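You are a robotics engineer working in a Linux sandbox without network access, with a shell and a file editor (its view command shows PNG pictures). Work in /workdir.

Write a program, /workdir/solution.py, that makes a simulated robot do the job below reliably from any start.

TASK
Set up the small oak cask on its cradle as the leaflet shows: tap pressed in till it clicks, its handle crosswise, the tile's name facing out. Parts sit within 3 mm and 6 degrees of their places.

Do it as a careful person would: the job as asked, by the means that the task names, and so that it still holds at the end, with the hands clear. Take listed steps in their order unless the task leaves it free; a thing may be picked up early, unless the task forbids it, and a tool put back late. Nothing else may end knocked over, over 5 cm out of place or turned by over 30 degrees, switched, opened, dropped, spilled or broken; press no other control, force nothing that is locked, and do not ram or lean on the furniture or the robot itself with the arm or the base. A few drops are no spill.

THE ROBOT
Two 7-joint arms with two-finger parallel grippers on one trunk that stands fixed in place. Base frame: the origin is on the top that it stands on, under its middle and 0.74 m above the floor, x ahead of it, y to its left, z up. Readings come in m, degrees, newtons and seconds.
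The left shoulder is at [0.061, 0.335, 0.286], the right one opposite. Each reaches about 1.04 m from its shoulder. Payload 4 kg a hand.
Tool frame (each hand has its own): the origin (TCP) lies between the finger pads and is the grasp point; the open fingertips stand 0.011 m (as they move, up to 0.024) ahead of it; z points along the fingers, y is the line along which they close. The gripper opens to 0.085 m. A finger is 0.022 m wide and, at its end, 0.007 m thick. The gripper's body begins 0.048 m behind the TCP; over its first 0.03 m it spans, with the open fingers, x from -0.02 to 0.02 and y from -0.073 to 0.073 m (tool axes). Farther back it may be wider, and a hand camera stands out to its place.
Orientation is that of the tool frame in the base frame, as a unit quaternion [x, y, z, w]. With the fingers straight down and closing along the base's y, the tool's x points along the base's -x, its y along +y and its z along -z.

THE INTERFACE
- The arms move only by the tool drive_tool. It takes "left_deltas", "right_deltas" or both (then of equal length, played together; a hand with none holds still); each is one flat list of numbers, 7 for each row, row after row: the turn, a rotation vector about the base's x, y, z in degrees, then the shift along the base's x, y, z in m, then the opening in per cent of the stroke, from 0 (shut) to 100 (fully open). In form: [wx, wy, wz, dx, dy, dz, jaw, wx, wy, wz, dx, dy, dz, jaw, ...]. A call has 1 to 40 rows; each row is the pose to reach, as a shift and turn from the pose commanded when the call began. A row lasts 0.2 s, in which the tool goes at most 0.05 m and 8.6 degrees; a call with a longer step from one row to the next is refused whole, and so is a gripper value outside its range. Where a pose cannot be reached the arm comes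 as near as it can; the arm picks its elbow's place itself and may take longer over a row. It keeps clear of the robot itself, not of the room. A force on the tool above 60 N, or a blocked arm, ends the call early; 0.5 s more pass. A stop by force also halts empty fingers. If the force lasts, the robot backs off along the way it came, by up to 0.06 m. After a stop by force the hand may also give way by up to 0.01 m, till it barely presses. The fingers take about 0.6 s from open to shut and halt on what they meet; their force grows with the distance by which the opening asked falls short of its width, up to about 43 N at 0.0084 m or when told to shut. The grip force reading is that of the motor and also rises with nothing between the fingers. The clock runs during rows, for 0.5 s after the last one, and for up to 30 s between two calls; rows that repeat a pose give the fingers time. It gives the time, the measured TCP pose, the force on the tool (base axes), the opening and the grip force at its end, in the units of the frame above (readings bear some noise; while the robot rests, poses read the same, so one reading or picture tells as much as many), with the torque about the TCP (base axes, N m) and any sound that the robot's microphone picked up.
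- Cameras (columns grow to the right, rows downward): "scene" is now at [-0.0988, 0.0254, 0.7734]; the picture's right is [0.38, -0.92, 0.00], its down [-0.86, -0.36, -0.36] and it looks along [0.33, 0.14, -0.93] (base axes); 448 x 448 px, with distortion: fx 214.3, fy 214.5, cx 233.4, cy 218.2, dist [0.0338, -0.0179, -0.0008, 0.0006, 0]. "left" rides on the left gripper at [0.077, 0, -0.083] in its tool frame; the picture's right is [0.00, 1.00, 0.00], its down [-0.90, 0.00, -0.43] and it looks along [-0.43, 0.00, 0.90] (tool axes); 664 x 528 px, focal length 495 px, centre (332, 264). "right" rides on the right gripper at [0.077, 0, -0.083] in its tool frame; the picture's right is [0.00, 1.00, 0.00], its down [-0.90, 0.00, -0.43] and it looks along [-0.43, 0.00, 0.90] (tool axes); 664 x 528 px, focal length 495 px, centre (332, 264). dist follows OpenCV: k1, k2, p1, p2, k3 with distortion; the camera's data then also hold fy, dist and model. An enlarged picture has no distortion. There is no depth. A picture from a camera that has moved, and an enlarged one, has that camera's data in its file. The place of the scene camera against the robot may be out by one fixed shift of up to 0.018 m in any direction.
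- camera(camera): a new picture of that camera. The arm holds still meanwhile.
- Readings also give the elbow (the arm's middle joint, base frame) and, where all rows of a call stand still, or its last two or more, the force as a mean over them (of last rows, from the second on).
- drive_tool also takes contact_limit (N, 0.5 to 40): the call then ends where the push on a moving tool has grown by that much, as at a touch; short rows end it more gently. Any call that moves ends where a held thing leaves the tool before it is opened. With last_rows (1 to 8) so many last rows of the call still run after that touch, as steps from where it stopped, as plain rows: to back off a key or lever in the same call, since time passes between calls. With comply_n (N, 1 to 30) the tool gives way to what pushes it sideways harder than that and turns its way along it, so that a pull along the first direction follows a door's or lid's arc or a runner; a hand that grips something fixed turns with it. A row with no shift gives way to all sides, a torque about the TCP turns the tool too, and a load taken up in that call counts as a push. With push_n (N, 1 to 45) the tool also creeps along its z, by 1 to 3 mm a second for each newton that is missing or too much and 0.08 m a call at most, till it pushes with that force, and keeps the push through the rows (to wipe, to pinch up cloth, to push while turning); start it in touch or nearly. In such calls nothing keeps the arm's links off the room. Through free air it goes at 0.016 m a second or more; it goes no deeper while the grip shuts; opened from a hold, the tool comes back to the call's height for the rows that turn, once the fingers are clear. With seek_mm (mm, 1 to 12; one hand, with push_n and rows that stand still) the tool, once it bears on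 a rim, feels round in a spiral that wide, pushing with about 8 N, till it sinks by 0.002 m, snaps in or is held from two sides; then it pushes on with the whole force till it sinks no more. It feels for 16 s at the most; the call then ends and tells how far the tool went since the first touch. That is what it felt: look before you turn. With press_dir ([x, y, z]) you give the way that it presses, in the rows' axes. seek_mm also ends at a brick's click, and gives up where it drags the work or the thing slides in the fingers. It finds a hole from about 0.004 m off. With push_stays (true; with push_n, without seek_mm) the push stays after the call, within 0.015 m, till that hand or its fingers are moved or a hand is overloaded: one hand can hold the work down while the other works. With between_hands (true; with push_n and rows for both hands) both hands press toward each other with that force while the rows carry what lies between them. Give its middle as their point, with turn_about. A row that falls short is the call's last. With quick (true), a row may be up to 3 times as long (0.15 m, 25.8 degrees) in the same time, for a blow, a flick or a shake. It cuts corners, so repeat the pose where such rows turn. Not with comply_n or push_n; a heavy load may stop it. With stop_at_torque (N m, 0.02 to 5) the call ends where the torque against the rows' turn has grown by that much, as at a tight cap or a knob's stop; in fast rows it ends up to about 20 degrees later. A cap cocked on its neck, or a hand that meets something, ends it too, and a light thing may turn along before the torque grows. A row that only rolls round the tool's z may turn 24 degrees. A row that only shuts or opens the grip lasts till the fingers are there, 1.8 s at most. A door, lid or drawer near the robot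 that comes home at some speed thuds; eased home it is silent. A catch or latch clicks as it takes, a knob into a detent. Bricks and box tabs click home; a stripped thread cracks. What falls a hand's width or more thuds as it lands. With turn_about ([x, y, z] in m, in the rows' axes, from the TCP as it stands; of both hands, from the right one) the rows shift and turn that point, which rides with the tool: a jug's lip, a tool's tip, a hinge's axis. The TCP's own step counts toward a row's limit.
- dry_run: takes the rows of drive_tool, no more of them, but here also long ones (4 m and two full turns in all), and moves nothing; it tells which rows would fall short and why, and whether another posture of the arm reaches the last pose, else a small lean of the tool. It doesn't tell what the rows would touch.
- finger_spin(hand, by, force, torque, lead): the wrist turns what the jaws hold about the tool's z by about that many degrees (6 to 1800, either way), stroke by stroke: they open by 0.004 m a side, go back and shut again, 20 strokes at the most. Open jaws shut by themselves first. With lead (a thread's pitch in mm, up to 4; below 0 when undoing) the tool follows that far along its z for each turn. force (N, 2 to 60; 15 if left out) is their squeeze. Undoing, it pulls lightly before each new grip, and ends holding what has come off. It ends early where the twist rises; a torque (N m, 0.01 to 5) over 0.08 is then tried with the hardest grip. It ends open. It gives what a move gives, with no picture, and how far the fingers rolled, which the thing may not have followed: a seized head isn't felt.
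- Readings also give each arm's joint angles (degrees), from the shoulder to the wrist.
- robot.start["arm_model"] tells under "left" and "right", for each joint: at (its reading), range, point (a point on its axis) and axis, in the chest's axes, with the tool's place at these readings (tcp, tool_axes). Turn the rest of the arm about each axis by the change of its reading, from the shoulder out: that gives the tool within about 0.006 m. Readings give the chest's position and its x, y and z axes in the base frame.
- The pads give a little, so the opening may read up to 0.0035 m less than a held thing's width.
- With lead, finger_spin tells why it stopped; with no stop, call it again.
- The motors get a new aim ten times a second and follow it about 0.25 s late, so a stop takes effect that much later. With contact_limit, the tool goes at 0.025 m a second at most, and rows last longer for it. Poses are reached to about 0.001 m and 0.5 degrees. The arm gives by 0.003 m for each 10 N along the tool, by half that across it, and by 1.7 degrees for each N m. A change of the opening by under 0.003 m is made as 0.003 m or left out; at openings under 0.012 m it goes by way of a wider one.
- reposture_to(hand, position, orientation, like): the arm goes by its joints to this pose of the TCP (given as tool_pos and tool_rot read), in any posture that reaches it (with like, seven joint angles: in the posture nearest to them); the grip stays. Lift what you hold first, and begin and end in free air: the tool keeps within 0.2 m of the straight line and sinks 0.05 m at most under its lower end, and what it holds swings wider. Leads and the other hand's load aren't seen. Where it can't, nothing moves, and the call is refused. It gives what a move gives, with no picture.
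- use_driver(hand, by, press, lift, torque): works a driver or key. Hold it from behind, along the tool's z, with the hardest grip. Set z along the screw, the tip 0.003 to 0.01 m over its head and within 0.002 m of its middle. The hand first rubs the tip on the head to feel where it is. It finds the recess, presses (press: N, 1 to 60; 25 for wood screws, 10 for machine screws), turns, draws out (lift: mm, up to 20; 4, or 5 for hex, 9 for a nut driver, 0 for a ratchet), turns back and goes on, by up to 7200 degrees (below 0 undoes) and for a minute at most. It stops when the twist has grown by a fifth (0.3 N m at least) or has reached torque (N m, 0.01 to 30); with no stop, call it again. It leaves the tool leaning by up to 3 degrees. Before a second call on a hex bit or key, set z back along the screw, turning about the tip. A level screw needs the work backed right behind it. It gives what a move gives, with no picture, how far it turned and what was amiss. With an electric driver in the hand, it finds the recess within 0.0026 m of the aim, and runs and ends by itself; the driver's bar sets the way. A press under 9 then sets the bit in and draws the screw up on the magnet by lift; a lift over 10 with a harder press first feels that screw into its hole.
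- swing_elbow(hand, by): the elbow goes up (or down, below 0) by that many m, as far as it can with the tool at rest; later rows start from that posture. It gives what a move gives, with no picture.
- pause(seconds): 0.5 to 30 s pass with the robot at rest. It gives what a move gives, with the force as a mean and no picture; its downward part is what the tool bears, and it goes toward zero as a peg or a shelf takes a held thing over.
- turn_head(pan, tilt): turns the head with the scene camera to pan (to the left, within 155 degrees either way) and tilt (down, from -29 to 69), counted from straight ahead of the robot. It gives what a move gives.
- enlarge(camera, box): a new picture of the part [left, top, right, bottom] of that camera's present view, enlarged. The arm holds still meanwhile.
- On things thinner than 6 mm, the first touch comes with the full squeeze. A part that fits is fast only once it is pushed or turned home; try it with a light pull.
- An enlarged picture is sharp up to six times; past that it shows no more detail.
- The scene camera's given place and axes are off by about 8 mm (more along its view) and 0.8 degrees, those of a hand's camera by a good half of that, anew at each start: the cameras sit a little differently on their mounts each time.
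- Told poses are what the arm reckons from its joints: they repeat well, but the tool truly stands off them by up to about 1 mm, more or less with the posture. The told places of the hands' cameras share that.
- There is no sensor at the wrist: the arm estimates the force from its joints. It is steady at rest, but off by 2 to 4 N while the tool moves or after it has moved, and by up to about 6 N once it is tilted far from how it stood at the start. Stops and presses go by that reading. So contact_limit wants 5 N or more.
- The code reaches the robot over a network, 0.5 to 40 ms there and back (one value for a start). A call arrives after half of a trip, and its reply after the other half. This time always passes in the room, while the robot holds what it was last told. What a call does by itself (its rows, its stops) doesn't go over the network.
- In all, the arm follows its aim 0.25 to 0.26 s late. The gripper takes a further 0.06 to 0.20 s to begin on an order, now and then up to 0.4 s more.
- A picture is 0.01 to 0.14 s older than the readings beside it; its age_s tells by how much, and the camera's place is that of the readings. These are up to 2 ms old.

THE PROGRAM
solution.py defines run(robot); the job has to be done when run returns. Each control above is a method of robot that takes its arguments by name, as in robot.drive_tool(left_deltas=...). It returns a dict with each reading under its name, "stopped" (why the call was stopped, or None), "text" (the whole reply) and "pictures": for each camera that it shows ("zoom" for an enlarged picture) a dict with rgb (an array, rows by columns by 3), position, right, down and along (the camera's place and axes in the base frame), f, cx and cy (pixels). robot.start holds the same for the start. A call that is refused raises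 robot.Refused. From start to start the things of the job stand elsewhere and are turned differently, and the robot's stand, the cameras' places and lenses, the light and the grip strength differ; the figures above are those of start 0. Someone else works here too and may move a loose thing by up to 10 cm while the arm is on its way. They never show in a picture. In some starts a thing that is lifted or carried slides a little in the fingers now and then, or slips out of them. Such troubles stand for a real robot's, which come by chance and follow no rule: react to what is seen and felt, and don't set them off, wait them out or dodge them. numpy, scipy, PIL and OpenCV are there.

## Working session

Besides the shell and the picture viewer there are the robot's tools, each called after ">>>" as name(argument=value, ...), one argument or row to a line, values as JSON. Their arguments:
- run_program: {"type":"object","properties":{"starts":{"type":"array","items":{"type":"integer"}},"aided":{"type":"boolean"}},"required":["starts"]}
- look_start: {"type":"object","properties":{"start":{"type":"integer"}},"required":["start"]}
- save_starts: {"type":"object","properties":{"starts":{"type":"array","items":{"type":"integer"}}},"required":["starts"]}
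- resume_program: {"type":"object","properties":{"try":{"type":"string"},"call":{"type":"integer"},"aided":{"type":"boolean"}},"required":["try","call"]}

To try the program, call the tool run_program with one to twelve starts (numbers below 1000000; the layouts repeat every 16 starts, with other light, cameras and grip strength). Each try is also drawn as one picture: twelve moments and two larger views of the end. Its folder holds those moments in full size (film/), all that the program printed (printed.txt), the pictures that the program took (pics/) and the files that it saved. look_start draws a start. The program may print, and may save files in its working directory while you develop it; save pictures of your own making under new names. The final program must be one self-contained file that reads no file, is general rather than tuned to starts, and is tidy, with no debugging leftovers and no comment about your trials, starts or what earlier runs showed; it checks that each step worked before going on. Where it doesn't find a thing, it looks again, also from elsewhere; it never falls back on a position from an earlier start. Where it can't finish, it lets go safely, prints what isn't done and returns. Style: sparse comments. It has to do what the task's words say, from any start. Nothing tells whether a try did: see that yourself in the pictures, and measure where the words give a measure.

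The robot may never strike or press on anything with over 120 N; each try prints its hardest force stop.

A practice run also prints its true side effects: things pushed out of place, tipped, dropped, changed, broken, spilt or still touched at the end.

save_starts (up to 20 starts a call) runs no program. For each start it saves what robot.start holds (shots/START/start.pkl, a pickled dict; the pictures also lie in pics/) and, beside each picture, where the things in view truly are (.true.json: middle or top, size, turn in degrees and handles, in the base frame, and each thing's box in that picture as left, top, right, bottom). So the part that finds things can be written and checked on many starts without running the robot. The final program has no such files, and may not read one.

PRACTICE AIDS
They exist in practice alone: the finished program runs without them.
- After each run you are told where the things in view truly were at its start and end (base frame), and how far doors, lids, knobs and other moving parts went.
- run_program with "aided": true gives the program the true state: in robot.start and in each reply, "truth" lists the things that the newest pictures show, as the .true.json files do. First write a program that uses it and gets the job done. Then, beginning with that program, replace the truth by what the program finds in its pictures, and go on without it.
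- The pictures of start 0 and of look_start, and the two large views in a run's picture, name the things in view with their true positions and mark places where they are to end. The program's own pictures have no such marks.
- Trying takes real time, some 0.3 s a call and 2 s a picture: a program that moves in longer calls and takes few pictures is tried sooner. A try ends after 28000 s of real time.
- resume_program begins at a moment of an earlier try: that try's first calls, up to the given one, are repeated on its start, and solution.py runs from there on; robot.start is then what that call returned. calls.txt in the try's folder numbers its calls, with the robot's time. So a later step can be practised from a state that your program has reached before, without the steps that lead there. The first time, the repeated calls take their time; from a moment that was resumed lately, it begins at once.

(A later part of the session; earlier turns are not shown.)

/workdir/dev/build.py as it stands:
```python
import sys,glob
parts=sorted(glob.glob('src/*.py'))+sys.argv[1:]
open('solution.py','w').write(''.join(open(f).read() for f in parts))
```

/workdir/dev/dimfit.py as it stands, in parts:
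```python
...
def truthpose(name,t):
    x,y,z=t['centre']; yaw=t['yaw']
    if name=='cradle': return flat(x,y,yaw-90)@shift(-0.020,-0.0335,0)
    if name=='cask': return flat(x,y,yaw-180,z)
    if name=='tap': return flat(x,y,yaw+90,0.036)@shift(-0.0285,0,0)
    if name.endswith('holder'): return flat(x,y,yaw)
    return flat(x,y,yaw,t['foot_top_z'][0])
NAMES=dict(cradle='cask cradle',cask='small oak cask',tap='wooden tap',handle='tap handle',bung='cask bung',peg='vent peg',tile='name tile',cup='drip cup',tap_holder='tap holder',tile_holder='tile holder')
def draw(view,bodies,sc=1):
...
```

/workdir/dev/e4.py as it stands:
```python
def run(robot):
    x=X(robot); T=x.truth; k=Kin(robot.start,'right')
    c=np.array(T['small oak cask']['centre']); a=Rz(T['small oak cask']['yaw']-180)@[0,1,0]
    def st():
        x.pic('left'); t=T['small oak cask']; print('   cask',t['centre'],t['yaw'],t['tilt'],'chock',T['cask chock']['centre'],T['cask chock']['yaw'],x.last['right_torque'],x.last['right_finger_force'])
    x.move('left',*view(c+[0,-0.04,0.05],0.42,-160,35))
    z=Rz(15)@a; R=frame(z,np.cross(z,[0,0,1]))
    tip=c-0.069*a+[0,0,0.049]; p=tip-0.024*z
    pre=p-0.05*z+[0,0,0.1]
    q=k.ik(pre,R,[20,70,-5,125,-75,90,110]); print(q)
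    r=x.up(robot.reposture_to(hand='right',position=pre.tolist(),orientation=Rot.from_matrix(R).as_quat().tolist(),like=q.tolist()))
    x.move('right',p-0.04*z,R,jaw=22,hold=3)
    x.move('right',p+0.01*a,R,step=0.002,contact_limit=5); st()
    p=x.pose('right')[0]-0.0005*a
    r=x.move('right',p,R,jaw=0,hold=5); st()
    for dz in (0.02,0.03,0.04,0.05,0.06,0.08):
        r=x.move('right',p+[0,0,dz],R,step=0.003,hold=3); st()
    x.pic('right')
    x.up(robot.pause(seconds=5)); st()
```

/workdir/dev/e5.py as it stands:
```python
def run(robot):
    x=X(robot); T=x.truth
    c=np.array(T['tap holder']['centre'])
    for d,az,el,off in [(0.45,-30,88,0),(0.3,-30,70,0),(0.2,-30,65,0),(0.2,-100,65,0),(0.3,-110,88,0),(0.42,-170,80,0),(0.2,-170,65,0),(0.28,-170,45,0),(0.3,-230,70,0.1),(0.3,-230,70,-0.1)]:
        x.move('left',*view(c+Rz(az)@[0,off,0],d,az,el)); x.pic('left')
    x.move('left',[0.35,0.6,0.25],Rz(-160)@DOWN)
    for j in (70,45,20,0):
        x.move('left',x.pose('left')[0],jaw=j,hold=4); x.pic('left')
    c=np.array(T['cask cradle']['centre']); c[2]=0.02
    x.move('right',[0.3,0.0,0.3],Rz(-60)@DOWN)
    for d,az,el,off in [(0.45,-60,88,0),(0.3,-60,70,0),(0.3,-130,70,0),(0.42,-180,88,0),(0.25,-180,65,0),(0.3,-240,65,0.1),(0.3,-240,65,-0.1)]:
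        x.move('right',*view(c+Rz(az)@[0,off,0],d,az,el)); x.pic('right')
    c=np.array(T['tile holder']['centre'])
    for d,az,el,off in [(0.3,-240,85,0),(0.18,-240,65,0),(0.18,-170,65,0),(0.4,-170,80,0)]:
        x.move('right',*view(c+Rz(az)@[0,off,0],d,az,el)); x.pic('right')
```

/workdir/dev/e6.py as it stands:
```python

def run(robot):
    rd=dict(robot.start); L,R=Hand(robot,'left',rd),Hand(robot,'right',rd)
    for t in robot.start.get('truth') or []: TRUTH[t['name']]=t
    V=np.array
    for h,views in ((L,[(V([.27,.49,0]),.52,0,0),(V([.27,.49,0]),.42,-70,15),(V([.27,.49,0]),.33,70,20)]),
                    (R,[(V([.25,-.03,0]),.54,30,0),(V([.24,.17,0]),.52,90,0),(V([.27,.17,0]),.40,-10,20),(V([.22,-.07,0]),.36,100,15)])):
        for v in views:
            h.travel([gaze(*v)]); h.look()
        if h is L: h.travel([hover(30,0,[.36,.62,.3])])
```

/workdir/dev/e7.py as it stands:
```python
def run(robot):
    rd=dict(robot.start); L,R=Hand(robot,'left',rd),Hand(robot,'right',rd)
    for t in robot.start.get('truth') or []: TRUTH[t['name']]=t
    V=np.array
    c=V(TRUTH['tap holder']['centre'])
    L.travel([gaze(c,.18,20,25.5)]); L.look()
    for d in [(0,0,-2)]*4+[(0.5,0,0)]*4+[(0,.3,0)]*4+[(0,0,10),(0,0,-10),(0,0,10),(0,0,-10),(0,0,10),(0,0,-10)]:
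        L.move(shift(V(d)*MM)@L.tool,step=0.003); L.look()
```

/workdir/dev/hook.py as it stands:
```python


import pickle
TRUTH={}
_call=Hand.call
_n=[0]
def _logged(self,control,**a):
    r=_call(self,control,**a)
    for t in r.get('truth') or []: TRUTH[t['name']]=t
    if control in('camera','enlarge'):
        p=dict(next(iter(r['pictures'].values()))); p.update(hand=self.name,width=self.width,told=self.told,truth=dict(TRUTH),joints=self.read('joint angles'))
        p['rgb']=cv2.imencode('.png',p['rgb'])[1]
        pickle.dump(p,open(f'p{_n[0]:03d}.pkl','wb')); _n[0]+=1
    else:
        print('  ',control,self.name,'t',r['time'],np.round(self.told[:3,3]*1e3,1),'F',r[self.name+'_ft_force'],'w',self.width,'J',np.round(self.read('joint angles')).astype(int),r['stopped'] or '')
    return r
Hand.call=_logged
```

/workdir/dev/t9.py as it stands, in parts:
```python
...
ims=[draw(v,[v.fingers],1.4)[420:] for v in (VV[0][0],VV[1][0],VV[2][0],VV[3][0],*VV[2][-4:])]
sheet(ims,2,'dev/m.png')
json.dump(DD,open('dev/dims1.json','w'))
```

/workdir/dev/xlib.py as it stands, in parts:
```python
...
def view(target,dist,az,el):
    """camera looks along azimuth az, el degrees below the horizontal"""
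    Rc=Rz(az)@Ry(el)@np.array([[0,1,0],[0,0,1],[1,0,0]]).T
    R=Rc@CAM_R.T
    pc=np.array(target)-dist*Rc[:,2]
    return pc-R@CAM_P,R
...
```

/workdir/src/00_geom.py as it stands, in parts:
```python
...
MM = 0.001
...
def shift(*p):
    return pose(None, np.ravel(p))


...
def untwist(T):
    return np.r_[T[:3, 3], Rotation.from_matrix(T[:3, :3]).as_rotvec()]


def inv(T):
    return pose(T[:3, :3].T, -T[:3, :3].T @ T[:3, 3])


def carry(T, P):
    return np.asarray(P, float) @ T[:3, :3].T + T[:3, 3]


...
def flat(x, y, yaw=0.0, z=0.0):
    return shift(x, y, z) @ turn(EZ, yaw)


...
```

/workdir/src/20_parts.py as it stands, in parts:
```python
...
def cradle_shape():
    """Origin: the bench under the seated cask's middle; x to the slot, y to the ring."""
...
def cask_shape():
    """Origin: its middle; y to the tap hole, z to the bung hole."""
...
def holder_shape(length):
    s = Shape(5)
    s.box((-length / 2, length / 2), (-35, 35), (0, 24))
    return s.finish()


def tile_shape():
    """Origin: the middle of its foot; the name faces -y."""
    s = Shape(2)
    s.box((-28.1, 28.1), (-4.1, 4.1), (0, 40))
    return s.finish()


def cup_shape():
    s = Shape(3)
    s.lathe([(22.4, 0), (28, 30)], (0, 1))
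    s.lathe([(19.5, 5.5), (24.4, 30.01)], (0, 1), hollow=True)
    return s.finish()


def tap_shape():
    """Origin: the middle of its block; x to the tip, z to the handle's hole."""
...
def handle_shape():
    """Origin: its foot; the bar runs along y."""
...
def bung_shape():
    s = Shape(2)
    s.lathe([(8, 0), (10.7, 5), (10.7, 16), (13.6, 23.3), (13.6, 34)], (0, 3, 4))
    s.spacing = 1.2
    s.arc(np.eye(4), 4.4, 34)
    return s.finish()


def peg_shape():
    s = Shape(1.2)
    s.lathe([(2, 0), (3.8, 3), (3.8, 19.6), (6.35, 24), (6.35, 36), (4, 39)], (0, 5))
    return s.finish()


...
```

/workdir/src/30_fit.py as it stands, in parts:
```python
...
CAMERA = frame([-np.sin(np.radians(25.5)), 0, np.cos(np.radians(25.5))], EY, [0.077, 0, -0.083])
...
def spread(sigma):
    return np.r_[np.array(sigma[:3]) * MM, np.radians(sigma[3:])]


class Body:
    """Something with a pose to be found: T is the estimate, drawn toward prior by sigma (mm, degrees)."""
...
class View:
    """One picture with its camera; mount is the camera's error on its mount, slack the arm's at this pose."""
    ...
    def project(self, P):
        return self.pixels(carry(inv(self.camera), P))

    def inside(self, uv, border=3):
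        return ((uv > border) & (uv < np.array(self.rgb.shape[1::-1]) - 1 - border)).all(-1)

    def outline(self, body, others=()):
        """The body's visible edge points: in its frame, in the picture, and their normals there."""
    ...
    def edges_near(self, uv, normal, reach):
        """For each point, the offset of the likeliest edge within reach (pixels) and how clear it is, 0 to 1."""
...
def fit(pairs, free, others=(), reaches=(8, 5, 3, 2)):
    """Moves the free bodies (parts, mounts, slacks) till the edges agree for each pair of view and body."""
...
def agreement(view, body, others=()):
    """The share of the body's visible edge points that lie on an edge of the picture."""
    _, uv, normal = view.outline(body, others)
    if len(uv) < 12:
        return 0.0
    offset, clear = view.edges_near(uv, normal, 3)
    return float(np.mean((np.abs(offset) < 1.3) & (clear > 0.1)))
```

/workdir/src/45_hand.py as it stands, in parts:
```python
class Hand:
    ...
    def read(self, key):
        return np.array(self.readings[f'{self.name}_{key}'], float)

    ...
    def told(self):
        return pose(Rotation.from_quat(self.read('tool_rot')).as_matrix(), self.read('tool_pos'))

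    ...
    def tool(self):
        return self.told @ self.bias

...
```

```bash
cd /workdir && cat > dev/lib.py <<'E'
import pickle,glob,json,os,sys,time
for f in sorted(glob.glob('src/*.py')): exec(open(f).read())
np.set_printoptions(precision=2,suppress=True,linewidth=200)
NAMES=dict(cradle='cask cradle',cask='small oak cask',tap='wooden tap',handle='tap handle',bung='cask bung',peg='vent peg',tile='name tile',cup='drip cup',tap_holder='tap holder',tile_holder='tile holder')
def truthpose(name,t):
    x,y,z=t['centre']; yaw=t['yaw']
    if name=='cradle': return flat(x,y,yaw-90)@shift(-0.0203,-0.0325,0)
    if name=='cask': return flat(x,y,yaw-180,z)
    if name=='tap': return flat(x,y,yaw+90,0.0365)@shift(-0.0285,0,0)
    if name.endswith('holder'): return flat(x,y,yaw)
    return flat(x,y,yaw,t['foot_top_z'][0])
SH=dict(cradle=cradle_shape(),cask=cask_shape(),tap=tap_shape(),handle=handle_shape(),bung=bung_shape(),peg=peg_shape(),tile=tile_shape(),cup=cup_shape(),tap_holder=holder_shape(210),tile_holder=holder_shape(150))
def load(run):
    out=[]
    for f in sorted(glob.glob(f'runs/{run}/p[0-9]*.pkl')):
        p=pickle.load(open(f,'rb'))
        if p['rgb'].ndim<3: p['rgb']=cv2.imdecode(p['rgb'],cv2.IMREAD_UNCHANGED)
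        out.append(p)
    return out
def draw(view,bodies,sc=1):
    im=cv2.resize(view.rgb,None,fx=sc,fy=sc,interpolation=cv2.INTER_CUBIC)[...,::-1].copy()
    for b in bodies:
        P,uv,n=view.outline(b,[o for o in bodies])
        if len(uv)==0: continue
        off,cl=view.edges_near(uv,n,3)
        for q,o,c in zip(uv,off,cl):
            col=(0,255,0) if abs(o)<0.7 and c>0.1 else (0,255,255) if abs(o)<1.3 and c>.1 else (0,0,255)
            cv2.circle(im,tuple(np.round(((q+0.5)*sc-0.5)*16).astype(int)),16,col,-1,cv2.LINE_AA,4)
    return im
def sheet(ims,cols,out='dev/m.png'):
    H=max(i.shape[0] for i in ims);W=max(i.shape[1] for i in ims); rows=(len(ims)+cols-1)//cols
    g=np.zeros((rows*H,cols*W,3),np.uint8)
    for k,i in enumerate(ims):
        r,c=divmod(k,cols); g[r*H:r*H+i.shape[0],c*W:c*W+i.shape[1]]=i
    cv2.imwrite(out,g)
def vec(T):
    v=untwist(T); return np.r_[v[:3]*1e3,np.degrees(v[3:])]
E
cat > dev/t12.py <<'E'
exec(open('dev/lib.py').read())
ps=load('009_start1'); tr=ps[0]['truth']
B={n:Body(SH[n],truthpose(n,tr[NAMES[n]]),(2,2,.3,1,1,1)) for n in ('tap_holder','tap','handle','bung')}
M=Body(None,np.eye(4),(4,4,4,.5,.5,.5))
V=[View(p,'left',M,p['width']) for p in ps]
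fit([(v,b) for v in V[:2] for b in (B['tap_holder'],v.fingers)],[M],B.values(),(20,12,8,5))
fit([(v,b) for v in V[:2] for b in (*B.values(),v.fingers)],[M,*B.values()],B.values(),(5,3,3,2))
print(vec(M.T))
for v,p in zip(V,ps):
    v.slack.sigma=spread((2,2,2,.3,.3,.3))
    fit([(v,b) for b in B.values()],[v.slack],B.values(),(5,3,3,2))
    print((v.tool[:3,3]-V[0].tool[:3,3])*1e3,(p['told'][:3,3]-ps[0]['told'][:3,3])*1e3,vec(inv(p['told'])@v.tool),vec(inv(p['told'])@v.told@inv(CAMERA)),vec(inv(V[0].tool)@v.tool)[3:])
E
python3 dev/t12.py
```

```text
[ 0.54  1.21  1.77 -0.23 -0.02  0.93]
[0. 0. 0.] [0. 0. 0.] [-0.51  0.43  1.28 -0.01  0.21  0.08] [-0.1   0.27  0.93 -0.17  0.08  0.03] [0. 0. 0.]
[ 0.13  0.09 -1.78] [-0.1  0.  -1.9] [-0.26  0.42  1.16 -0.01  0.22  0.07] [-0.16  0.22  0.96 -0.14  0.1   0.01] [-0.    0.01 -0.01]
[ 0.09  0.13 -3.75] [ 0.   0.1 -4.1] [-0.42  0.43  0.93 -0.12  0.34  0.03] [-0.42  0.28  0.82 -0.16  0.07  0.01] [-0.11  0.13 -0.04]
[-0.13 -0.09 -5.93] [-0.3 -0.2 -6.5] [-0.31  0.38  0.71 -0.15  0.4   0.  ] [-0.21  0.3   0.61 -0.19  0.06  0.01] [-0.14  0.19 -0.08]
[-0.16 -0.23 -7.18] [-0.3 -0.2 -7.6] [-0.39  0.51  0.86 -0.06  0.4   0.04] [-0.22  0.02  0.93 -0.16  0.08  0.02] [-0.05  0.19 -0.04]
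[-0.11 -0.2  -7.24] [-0.2 -0.1 -7.5] [-0.46  0.56  1.02  0.03  0.46  0.05] [-0.22  0.11  0.86 -0.15  0.1   0.01] [ 0.04  0.24 -0.03]
[ 0.68  0.59 -7.4 ] [ 0.6  0.5 -7.3] [-0.4   0.38  1.38 -0.06  0.48  0.07] [-0.33  0.11  1.14 -0.17  0.09  0.  ] [-0.05  0.27 -0.01]
[ 1.49 -0.13 -7.07] [ 1.3 -0.2 -7.5] [-0.31  0.43  0.86 -0.1   0.54  0.04] [-0.35  0.18  0.95 -0.16  0.09  0.01] [-0.09  0.33 -0.04]
[ 2.2   0.45 -7.39] [ 2.   0.3 -7.6] [-0.27  0.35  1.08  0.02  0.64  0.06] [-0.19  0.03  0.86 -0.17  0.1   0.02] [ 0.03  0.42 -0.02]
[ 2.24  0.54 -7.04] [ 2.   0.3 -7.6] [-0.2   0.28  0.72 -0.09  0.64  0.03] [-0.27 -0.    0.77 -0.17  0.1   0.02] [-0.08  0.43 -0.05]
[ 2.27  0.6  -6.98] [ 2.   0.3 -7.6] [-0.16  0.24  0.66 -0.12  0.63  0.02] [-0.27 -0.    0.77 -0.17  0.1   0.02] [-0.11  0.42 -0.06]
[ 2.2   0.5  -7.08] [ 2.   0.3 -7.6] [-0.25  0.31  0.77 -0.06  0.67  0.03] [-0.31  0.09  0.76 -0.17  0.1   0.02] [-0.05  0.45 -0.05]
[ 2.44  2.26 -6.94] [ 2.   1.9 -7.6] [ 0.02  0.24  0.62 -0.21  0.58  0.01] [-0.36  0.19  0.85 -0.15  0.09 -0.  ] [-0.2   0.36 -0.07]
[1.54 1.38 1.86] [1.8 1.6 2.1] [-0.84  0.55  1.52  0.17  0.5   0.1 ] [-0.21  0.14  0.86 -0.17  0.1   0.01] [0.18 0.29 0.02]
[ 1.9   1.76 -6.85] [ 1.5  1.3 -7.8] [ 0.02  0.13  0.33 -0.32  0.56  0.  ] [-0.34  0.1   0.73 -0.16  0.08  0.01] [-0.31  0.35 -0.08]
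[1.48 1.34 2.79] [1.6 1.2 2.6] [-0.58  0.26  1.09 -0.05  0.4   0.05] [-0.38  0.05  0.89 -0.16  0.12  0.02] [-0.04  0.19 -0.02]
[ 1.81  1.08 -8.1 ] [ 1.6  1.  -8.2] [-0.29  0.42  1.18  0.02  0.43  0.04] [-0.43  0.28  0.81 -0.16  0.06  0.01] [ 0.03  0.22 -0.04]
[1.45 0.88 1.45] [1.7 1.1 1.8] [-0.83  0.56  1.64  0.17  0.46  0.08] [-0.18  0.14  0.99 -0.16  0.12 -0.  ] [0.18 0.25 0.  ]
[ 2.09  1.34 -7.7 ] [ 1.8  1.2 -7.7] [-0.19  0.4   1.29 -0.03  0.47  0.06] [-0.36  0.19  0.95 -0.16  0.09  0.01] [-0.02  0.25 -0.02]
```

```bash
cd /workdir && sed -i "s/^        print('  ',control/        if VERBOSE: print('  ',control/; s/^TRUTH={}/TRUTH={}; VERBOSE=False/" dev/hook.py && python3 dev/build.py dev/hook.py dev/e6.py
```

```text
(no output)
```

>>> run_program(
  starts=[16,23,24,27,31,18],
  aided=true,
)

```text
start 16: the program ran to its end; ended at 58 s after 19 calls; force stops 0; side effects: none; picture: runs/010_start16/film.png
truly, at the start (base frame, m): cask cradle middle [0.256, 0.153, 0.042], turned 90.0 degrees; name tile middle [0.155, -0.102, 0.034], turned 103.0 degrees; drip cup middle [0.268, -0.156, 0.015], turned 95.0 degrees; small oak cask middle [0.086, 0.16, 0.074], turned 174.0 degrees; tap handle middle [0.243, 0.448, 0.032], turned 107.0 degrees; cask bung middle [0.226, 0.5, 0.031], turned 107.0 degrees; wooden tap middle [0.268, 0.369, 0.028], turned -163.0 degrees; tap holder middle [0.249, 0.429, 0.012], turned 107.0 degrees; tile holder middle [0.148, -0.072, 0.012], turned 103.0 degrees
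truly, at the end (base frame, m): cask cradle middle [0.256, 0.153, 0.042], turned 90.0 degrees; name tile middle [0.155, -0.102, 0.034], turned 103.0 degrees; drip cup middle [0.268, -0.156, 0.015], turned 95.0 degrees; small oak cask middle [0.086, 0.16, 0.074], turned 174.0 degrees; tap handle middle [0.243, 0.448, 0.032], turned 107.0 degrees; cask bung middle [0.226, 0.5, 0.031], turned 107.0 degrees; vent peg middle [0.138, -0.029, 0.033], turned 103.0 degrees; wooden tap middle [0.268, 0.369, 0.028], turned -163.0 degrees; tile holder middle [0.148, -0.072, 0.012], turned 103.0 degrees; cask chock middle [0.086, 0.16, 0.02], turned 84.0 degrees; tap holder middle [0.249, 0.429, 0.012], turned 107.0 degrees

start 23: the program ran to its end; ended at 59 s after 20 calls; force stops 0; side effects: none; picture: runs/010_start23/film.png
truly, at the start (base frame, m): cask cradle middle [0.256, 0.203, 0.042], turned 90.0 degrees; name tile middle [0.167, -0.083, 0.034], turned 89.0 degrees; drip cup middle [0.304, -0.044, 0.015], turned 69.0 degrees; small oak cask middle [0.053, 0.16, 0.074], turned -159.0 degrees; tap handle middle [0.198, 0.466, 0.032], turned 127.0 degrees; cask bung middle [0.165, 0.51, 0.031], turned 127.0 degrees; vent peg middle [0.169, -0.008, 0.033], turned 89.0 degrees; wooden tap middle [0.248, 0.401, 0.028], turned -143.0 degrees; tile holder middle [0.168, -0.053, 0.012], turned 89.0 degrees; tap holder middle [0.21, 0.45, 0.012], turned 127.0 degrees; cask chock middle [0.053, 0.16, 0.02], turned 111.0 degrees
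truly, at the end (base frame, m): cask cradle middle [0.256, 0.203, 0.042], turned 90.0 degrees; name tile middle [0.167, -0.083, 0.034], turned 89.0 degrees; drip cup middle [0.304, -0.044, 0.015], turned 69.0 degrees; small oak cask middle [0.053, 0.16, 0.074], turned -159.0 degrees; tap handle middle [0.198, 0.466, 0.032], turned 127.0 degrees; cask bung middle [0.165, 0.51, 0.031], turned 127.0 degrees; vent peg middle [0.169, -0.008, 0.033], turned 89.0 degrees; wooden tap middle [0.248, 0.401, 0.028], turned -143.0 degrees; tile holder middle [0.168, -0.053, 0.012], turned 89.0 degrees; cask chock middle [0.053, 0.16, 0.02], turned 111.0 degrees; tap holder middle [0.21, 0.45, 0.012], turned 127.0 degrees

start 24: the program ran to its end; ended at 51 s after 19 calls; force stops 0; side effects: none; picture: runs/010_start24/film.png
truly, at the start (base frame, m): cask cradle middle [0.256, 0.102, 0.042], turned 90.0 degrees; name tile middle [0.128, -0.191, 0.034], turned 74.0 degrees; drip cup middle [0.297, -0.136, 0.015], turned 106.0 degrees; small oak cask middle [0.061, 0.172, 0.074], turned -158.0 degrees; tap handle middle [0.274, 0.403, 0.032], turned 128.0 degrees; cask bung middle [0.241, 0.447, 0.031], turned 128.0 degrees; vent peg middle [0.149, -0.119, 0.033], turned 74.0 degrees; wooden tap middle [0.325, 0.338, 0.028], turned -142.0 degrees; tap holder middle [0.286, 0.387, 0.012], turned 128.0 degrees; tile holder middle [0.137, -0.162, 0.012], turned 74.0 degrees
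truly, at the end (base frame, m): cask cradle middle [0.256, 0.102, 0.042], turned 90.0 degrees; name tile middle [0.128, -0.191, 0.034], turned 74.0 degrees; drip cup middle [0.297, -0.136, 0.015], turned 106.0 degrees; small oak cask middle [0.061, 0.172, 0.074], turned -158.0 degrees; tap handle middle [0.274, 0.403, 0.032], turned 128.0 degrees; cask bung middle [0.241, 0.447, 0.031], turned 128.0 degrees; vent peg middle [0.149, -0.119, 0.033], turned 74.0 degrees; wooden tap middle [0.325, 0.338, 0.028], turned -142.0 degrees; tile holder middle [0.137, -0.162, 0.012], turned 74.0 degrees; cask chock middle [0.061, 0.172, 0.02], turned 112.0 degrees; tap holder middle [0.286, 0.387, 0.012], turned 128.0 degrees

start 27: the program ran to its end; ended at 57 s after 19 calls; force stops 0; side effects: none; picture: runs/010_start27/film.png
truly, at the start (base frame, m): cask cradle middle [0.306, 0.253, 0.042], turned 90.0 degrees; name tile middle [0.136, -0.074, 0.034], turned 96.0 degrees; drip cup middle [0.24, -0.05, 0.015], turned 96.0 degrees; small oak cask middle [0.135, 0.167, 0.074], turned 174.0 degrees; tap handle middle [0.267, 0.602, 0.032], turned 109.0 degrees; cask bung middle [0.249, 0.654, 0.031], turned 109.0 degrees; vent peg middle [0.129, 0.001, 0.033], turned 96.0 degrees; wooden tap middle [0.294, 0.524, 0.028], turned -161.0 degrees; tap holder middle [0.274, 0.583, 0.012], turned 109.0 degrees; tile holder middle [0.133, -0.044, 0.012], turned 96.0 degrees; cask chock middle [0.135, 0.167, 0.02], turned 84.0 degrees
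truly, at the end (base frame, m): cask cradle middle [0.306, 0.253, 0.042], turned 90.0 degrees; name tile middle [0.136, -0.074, 0.034], turned 96.0 degrees; drip cup middle [0.24, -0.05, 0.015], turned 96.0 degrees; small oak cask middle [0.135, 0.167, 0.074], turned 174.0 degrees; tap handle middle [0.267, 0.602, 0.032], turned 109.0 degrees; cask bung middle [0.249, 0.654, 0.031], turned 109.0 degrees; vent peg middle [0.129, 0.001, 0.033], turned 96.0 degrees; wooden tap middle [0.294, 0.524, 0.028], turned -161.0 degrees; tile holder middle [0.133, -0.044, 0.012], turned 96.0 degrees; tap holder middle [0.274, 0.583, 0.012], turned 109.0 degrees; cask chock middle [0.135, 0.167, 0.02], turned 84.0 degrees

start 31: the program ran to its end; ended at 59 s after 20 calls; force stops 0; side effects: none; picture: runs/010_start31/film.png
truly, at the start (base frame, m): cask cradle middle [0.306, 0.252, 0.042], turned 90.0 degrees; name tile middle [0.132, -0.07, 0.034], turned 95.0 degrees; drip cup middle [0.225, 0.01, 0.015], turned 67.0 degrees; small oak cask middle [0.11, 0.17, 0.074], turned 158.0 degrees; tap handle middle [0.32, 0.534, 0.032], turned 70.0 degrees; cask bung middle [0.339, 0.586, 0.031], turned 70.0 degrees; vent peg middle [0.125, 0.005, 0.033], turned 95.0 degrees; wooden tap middle [0.292, 0.457, 0.028], turned 160.0 degrees; tap holder middle [0.313, 0.516, 0.012], turned 70.0 degrees; tile holder middle [0.129, -0.04, 0.012], turned 95.0 degrees; cask chock middle [0.11, 0.17, 0.02], turned 68.0 degrees
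truly, at the end (base frame, m): cask cradle middle [0.306, 0.252, 0.042], turned 90.0 degrees; name tile middle [0.132, -0.07, 0.034], turned 95.0 degrees; drip cup middle [0.225, 0.01, 0.015], turned 67.0 degrees; small oak cask middle [0.11, 0.17, 0.074], turned 158.0 degrees; tap handle middle [0.32, 0.534, 0.032], turned 70.0 degrees; cask bung middle [0.339, 0.586, 0.031], turned 70.0 degrees; vent peg middle [0.125, 0.005, 0.033], turned 95.0 degrees; wooden tap middle [0.292, 0.457, 0.028], turned 160.0 degrees; tile holder middle [0.129, -0.04, 0.012], turned 95.0 degrees; tap holder middle [0.313, 0.516, 0.012], turned 70.0 degrees; cask chock middle [0.11, 0.17, 0.02], turned 68.0 degrees

start 18: the program ran to its end; ended at 59 s after 20 calls; force stops 0; side effects: none; picture: runs/010_start18/film.png
truly, at the start (base frame, m): cask cradle middle [0.356, 0.203, 0.042], turned 90.0 degrees; name tile middle [0.161, -0.066, 0.034], turned 127.0 degrees; drip cup middle [0.385, 0.01, 0.015], turned 82.0 degrees; small oak cask middle [0.132, 0.156, 0.074], turned -147.0 degrees; tap handle middle [0.267, 0.537, 0.032], turned 111.0 degrees; cask bung middle [0.247, 0.588, 0.031], turned 111.0 degrees; wooden tap middle [0.297, 0.46, 0.028], turned -159.0 degrees; tile holder middle [0.142, -0.042, 0.012], turned 127.0 degrees; cask chock middle [0.132, 0.156, 0.02], turned 123.0 degrees; tap holder middle [0.274, 0.519, 0.012], turned 111.0 degrees
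truly, at the end (base frame, m): cask cradle middle [0.356, 0.203, 0.042], turned 90.0 degrees; name tile middle [0.161, -0.066, 0.034], turned 127.0 degrees; drip cup middle [0.385, 0.01, 0.015], turned 82.0 degrees; small oak cask middle [0.132, 0.156, 0.074], turned -147.0 degrees; tap handle middle [0.267, 0.537, 0.032], turned 111.0 degrees; cask bung middle [0.247, 0.588, 0.031], turned 111.0 degrees; vent peg middle [0.115, -0.006, 0.033], turned 127.0 degrees; wooden tap middle [0.297, 0.46, 0.028], turned -159.0 degrees; tile holder middle [0.142, -0.042, 0.012], turned 127.0 degrees; tap holder middle [0.274, 0.519, 0.012], turned 111.0 degrees; cask chock middle [0.132, 0.156, 0.02], turned 123.0 degrees
```

```bash
cd /workdir && python3 - <<'E'
exec(open('dev/lib.py').read())
ims=[]
for s in (16,23,24,27,31,18):
    ims+=[cv2.resize(p['rgb'][...,::-1],None,fx=.42,fy=.42,interpolation=cv2.INTER_AREA) for p in load(f'010_start{s}')]
sheet(ims,7)
E
```

```text
(no output)
```

View /workdir/dev/m.png

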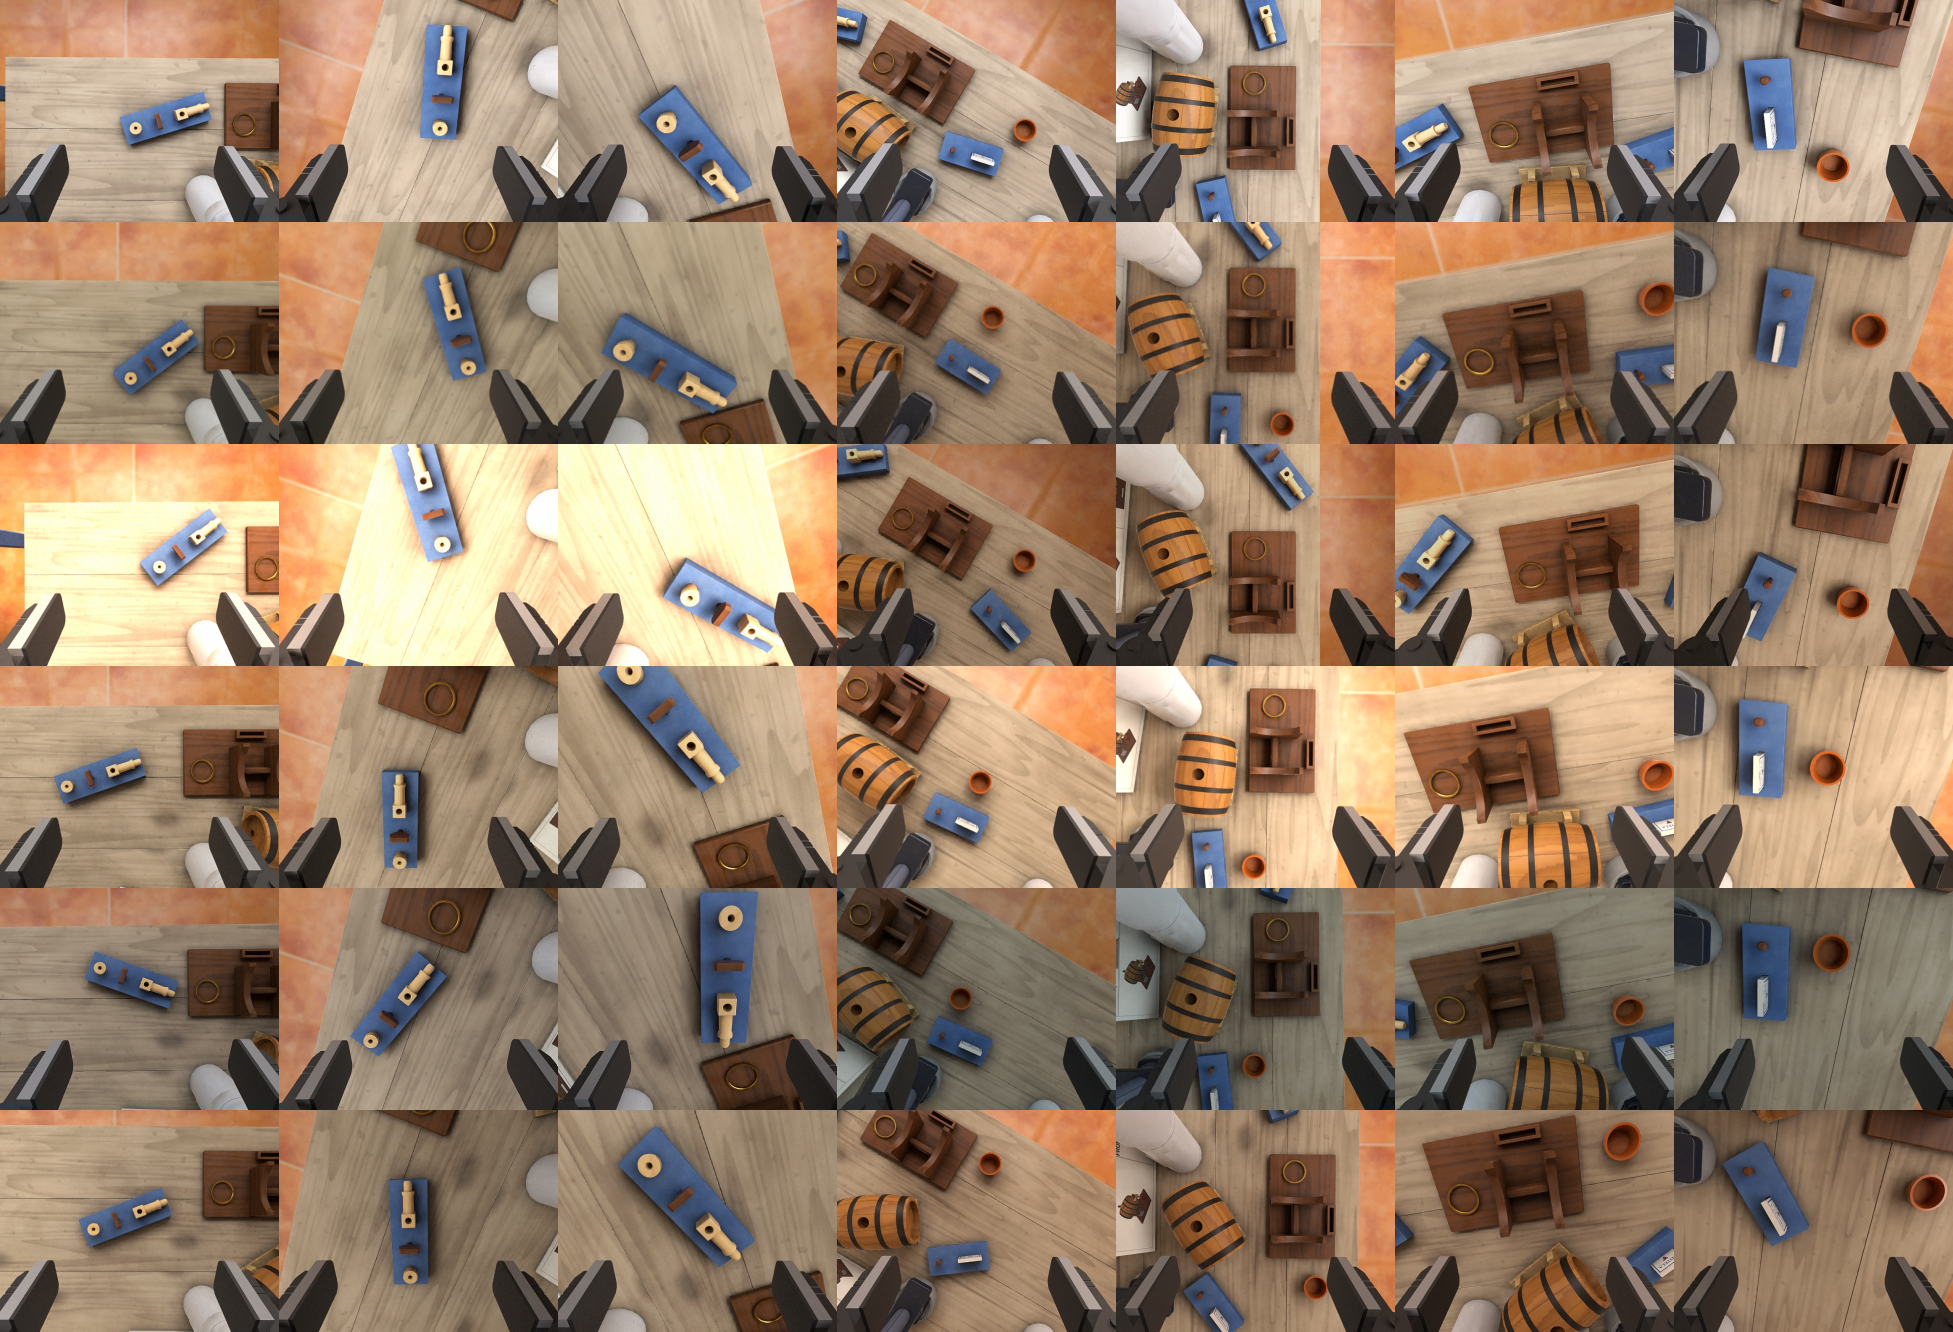

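```bash
cd /workdir && cat > dev/t13.py <<'E'
exec(open('dev/lib.py').read())
pts=dict(cradle=[(60,110,11),(0,116,11),(-40,-80,11),(80,-70,11)],cask=[(0,45,58),(20,0,58),(0,-45,58)],cup=[(0,0,5),(26,0,30),(0,26,30),(0,-26,30)],tap_holder=[(0,25,24),(50,-25,24)],tile_holder=[(20,20,24),(60,-20,24)],tap=[(25,0,10),(35,0,9)],bung=[(9,0,34),(-9,0,34)],handle=[(0,0,44),(0,8,44)],peg=[(0,0,39)],tile=[(0,0,40),(10,0,40)])
out={n:[] for n in pts}
for s in (16,23,24,27,31,18):
    ps=load(f'010_start{s}'); tr=ps[-1]['truth']
    B={n:Body(SH[n],truthpose(n,tr[NAMES[n]]),(1,1,.3,.2,.2,1)) for n in NAMES}
    for h in ('left','right'):
        M=Body(None,np.eye(4),(4,4,4,.5,.5,.5))
        V=[View(p,h,M,p['width']) for p in ps if p['hand']==h]
        t=time.time()
        fit([(v,b) for v in V for b in (B['tap_holder'],B['cradle'],B['tile_holder'],v.fingers)],[M],B.values(),(24,16,12,8,5))
        fit([(v,b) for v in V for b in (*B.values(),v.fingers)],[M,*B.values(),*[v.slack for v in V]],B.values(),(5,3,2))
        print(s,h,vec(M.T),round(time.time()-t,1),'fing',[round(agreement(v,v.fingers),2) for v in V])
        v=V[0]; L=np.log(v.soft+4); ref=np.median(L[100:400].reshape(-1,3),0)
        for n,P in pts.items():
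            uv=v.project(carry(B[n].T,np.array(P)*MM)); uv=uv[v.inside(uv)].round().astype(int)
            if len(uv) and agreement(v,B[n],B.values())>0.3:
                c=np.median(L[uv[:,1],uv[:,0]]-ref,0); out[n].append((c[0]-c[2],c[0]-c[1],c[1],agreement(v,B[n],B.values())))
for n,o in out.items():
    o=np.array(o); print(n,len(o),'warm,red,light,agree min',o.min(0),'max',o.max(0))
E
python3 dev/t13.py
```

```text
16 left [-1.08  1.62 -1.52 -0.24 -0.17 -0.51] 0.5 fing [1.0, 0.99, 0.98]
16 right [ 1.11  3.44 -0.29  0.27 -0.39 -0.41] 1.0 fing [0.99, 0.99, 0.99, 1.0]
23 left [ 1.98  0.44 -1.37 -0.16 -0.48 -0.03] 0.6 fing [1.0, 0.99, 1.0]
23 right [ 0.09  1.22  4.39  0.12 -0.07 -0.21] 1.0 fing [0.99, 0.99, 1.0, 0.99]
24 left [-0.65  1.21  3.1   0.11  0.04  0.3 ] 0.4 fing [0.99, 1.0, 0.99]
24 right [-1.14  3.93 -6.14  0.6  -0.33 -0.26] 1.0 fing [0.45, 0.41, 0.44, 0.44]
27 left [ 2.66 -0.28 -0.17  0.3  -0.05  0.26] 0.6 fing [1.0, 0.99, 0.99]
27 right [-0.66  2.1   0.09 -0.2   0.43 -0.63] 0.9 fing [0.4, 0.42, 0.43, 0.39]
31 left [ 0.95  0.27  3.69 -0.09 -1.16  0.46] 0.6 fing [0.28, 0.25, 0.26]
31 right [ 1.09  1.8  -0.01  0.02 -0.91  0.69] 1.0 fing [0.32, 0.3, 0.31, 0.25]
18 left [-1.37 -1.85  1.59 -0.78  0.43  0.09] 0.5 fing [0.56, 0.56, 0.55]
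18 right [ 0.73  1.17  0.12 -0.28  0.06 -0.3 ] 0.9 fing [0.96, 0.97, 1.0, 0.99]
cradle 12 warm,red,light,agree min [ 0.24  0.12 -0.82  0.6 ] max [ 0.68  0.45 -0.42  0.91]
cask 6 warm,red,light,agree min [ 0.46  0.1  -0.19  0.89] max [0.71 0.24 0.06 0.97]
cup 6 warm,red,light,agree min [ 0.84  0.34 -0.42  0.91] max [ 0.97  0.46 -0.22  1.  ]
tap_holder 7 warm,red,light,agree min [-1.01 -0.48 -0.41  0.89] max [-0.64 -0.2  -0.06  1.  ]
tile_holder 6 warm,red,light,agree min [-1.09 -0.55 -0.36  0.82] max [-0.96 -0.44 -0.09  1.  ]
tap 8 warm,red,light,agree min [-0.16 -0.2   0.06  0.87] max [0.3  0.08 0.5  0.99]
bung 6 warm,red,light,agree min [-0.14 -0.06  0.06  0.85] max [0.29 0.07 0.32 0.92]
handle 6 warm,red,light,agree min [ 0.43  0.26 -0.81  0.81] max [ 0.65  0.43 -0.67  1.  ]
peg 6 warm,red,light,agree min [ 0.33  0.16 -0.76  0.4 ] max [ 0.5   0.26 -0.52  0.88]
tile 6 warm,red,light,agree min [-0.41 -0.24  0.43  0.96] max [-0.22 -0.13  0.56  1.  ]
```

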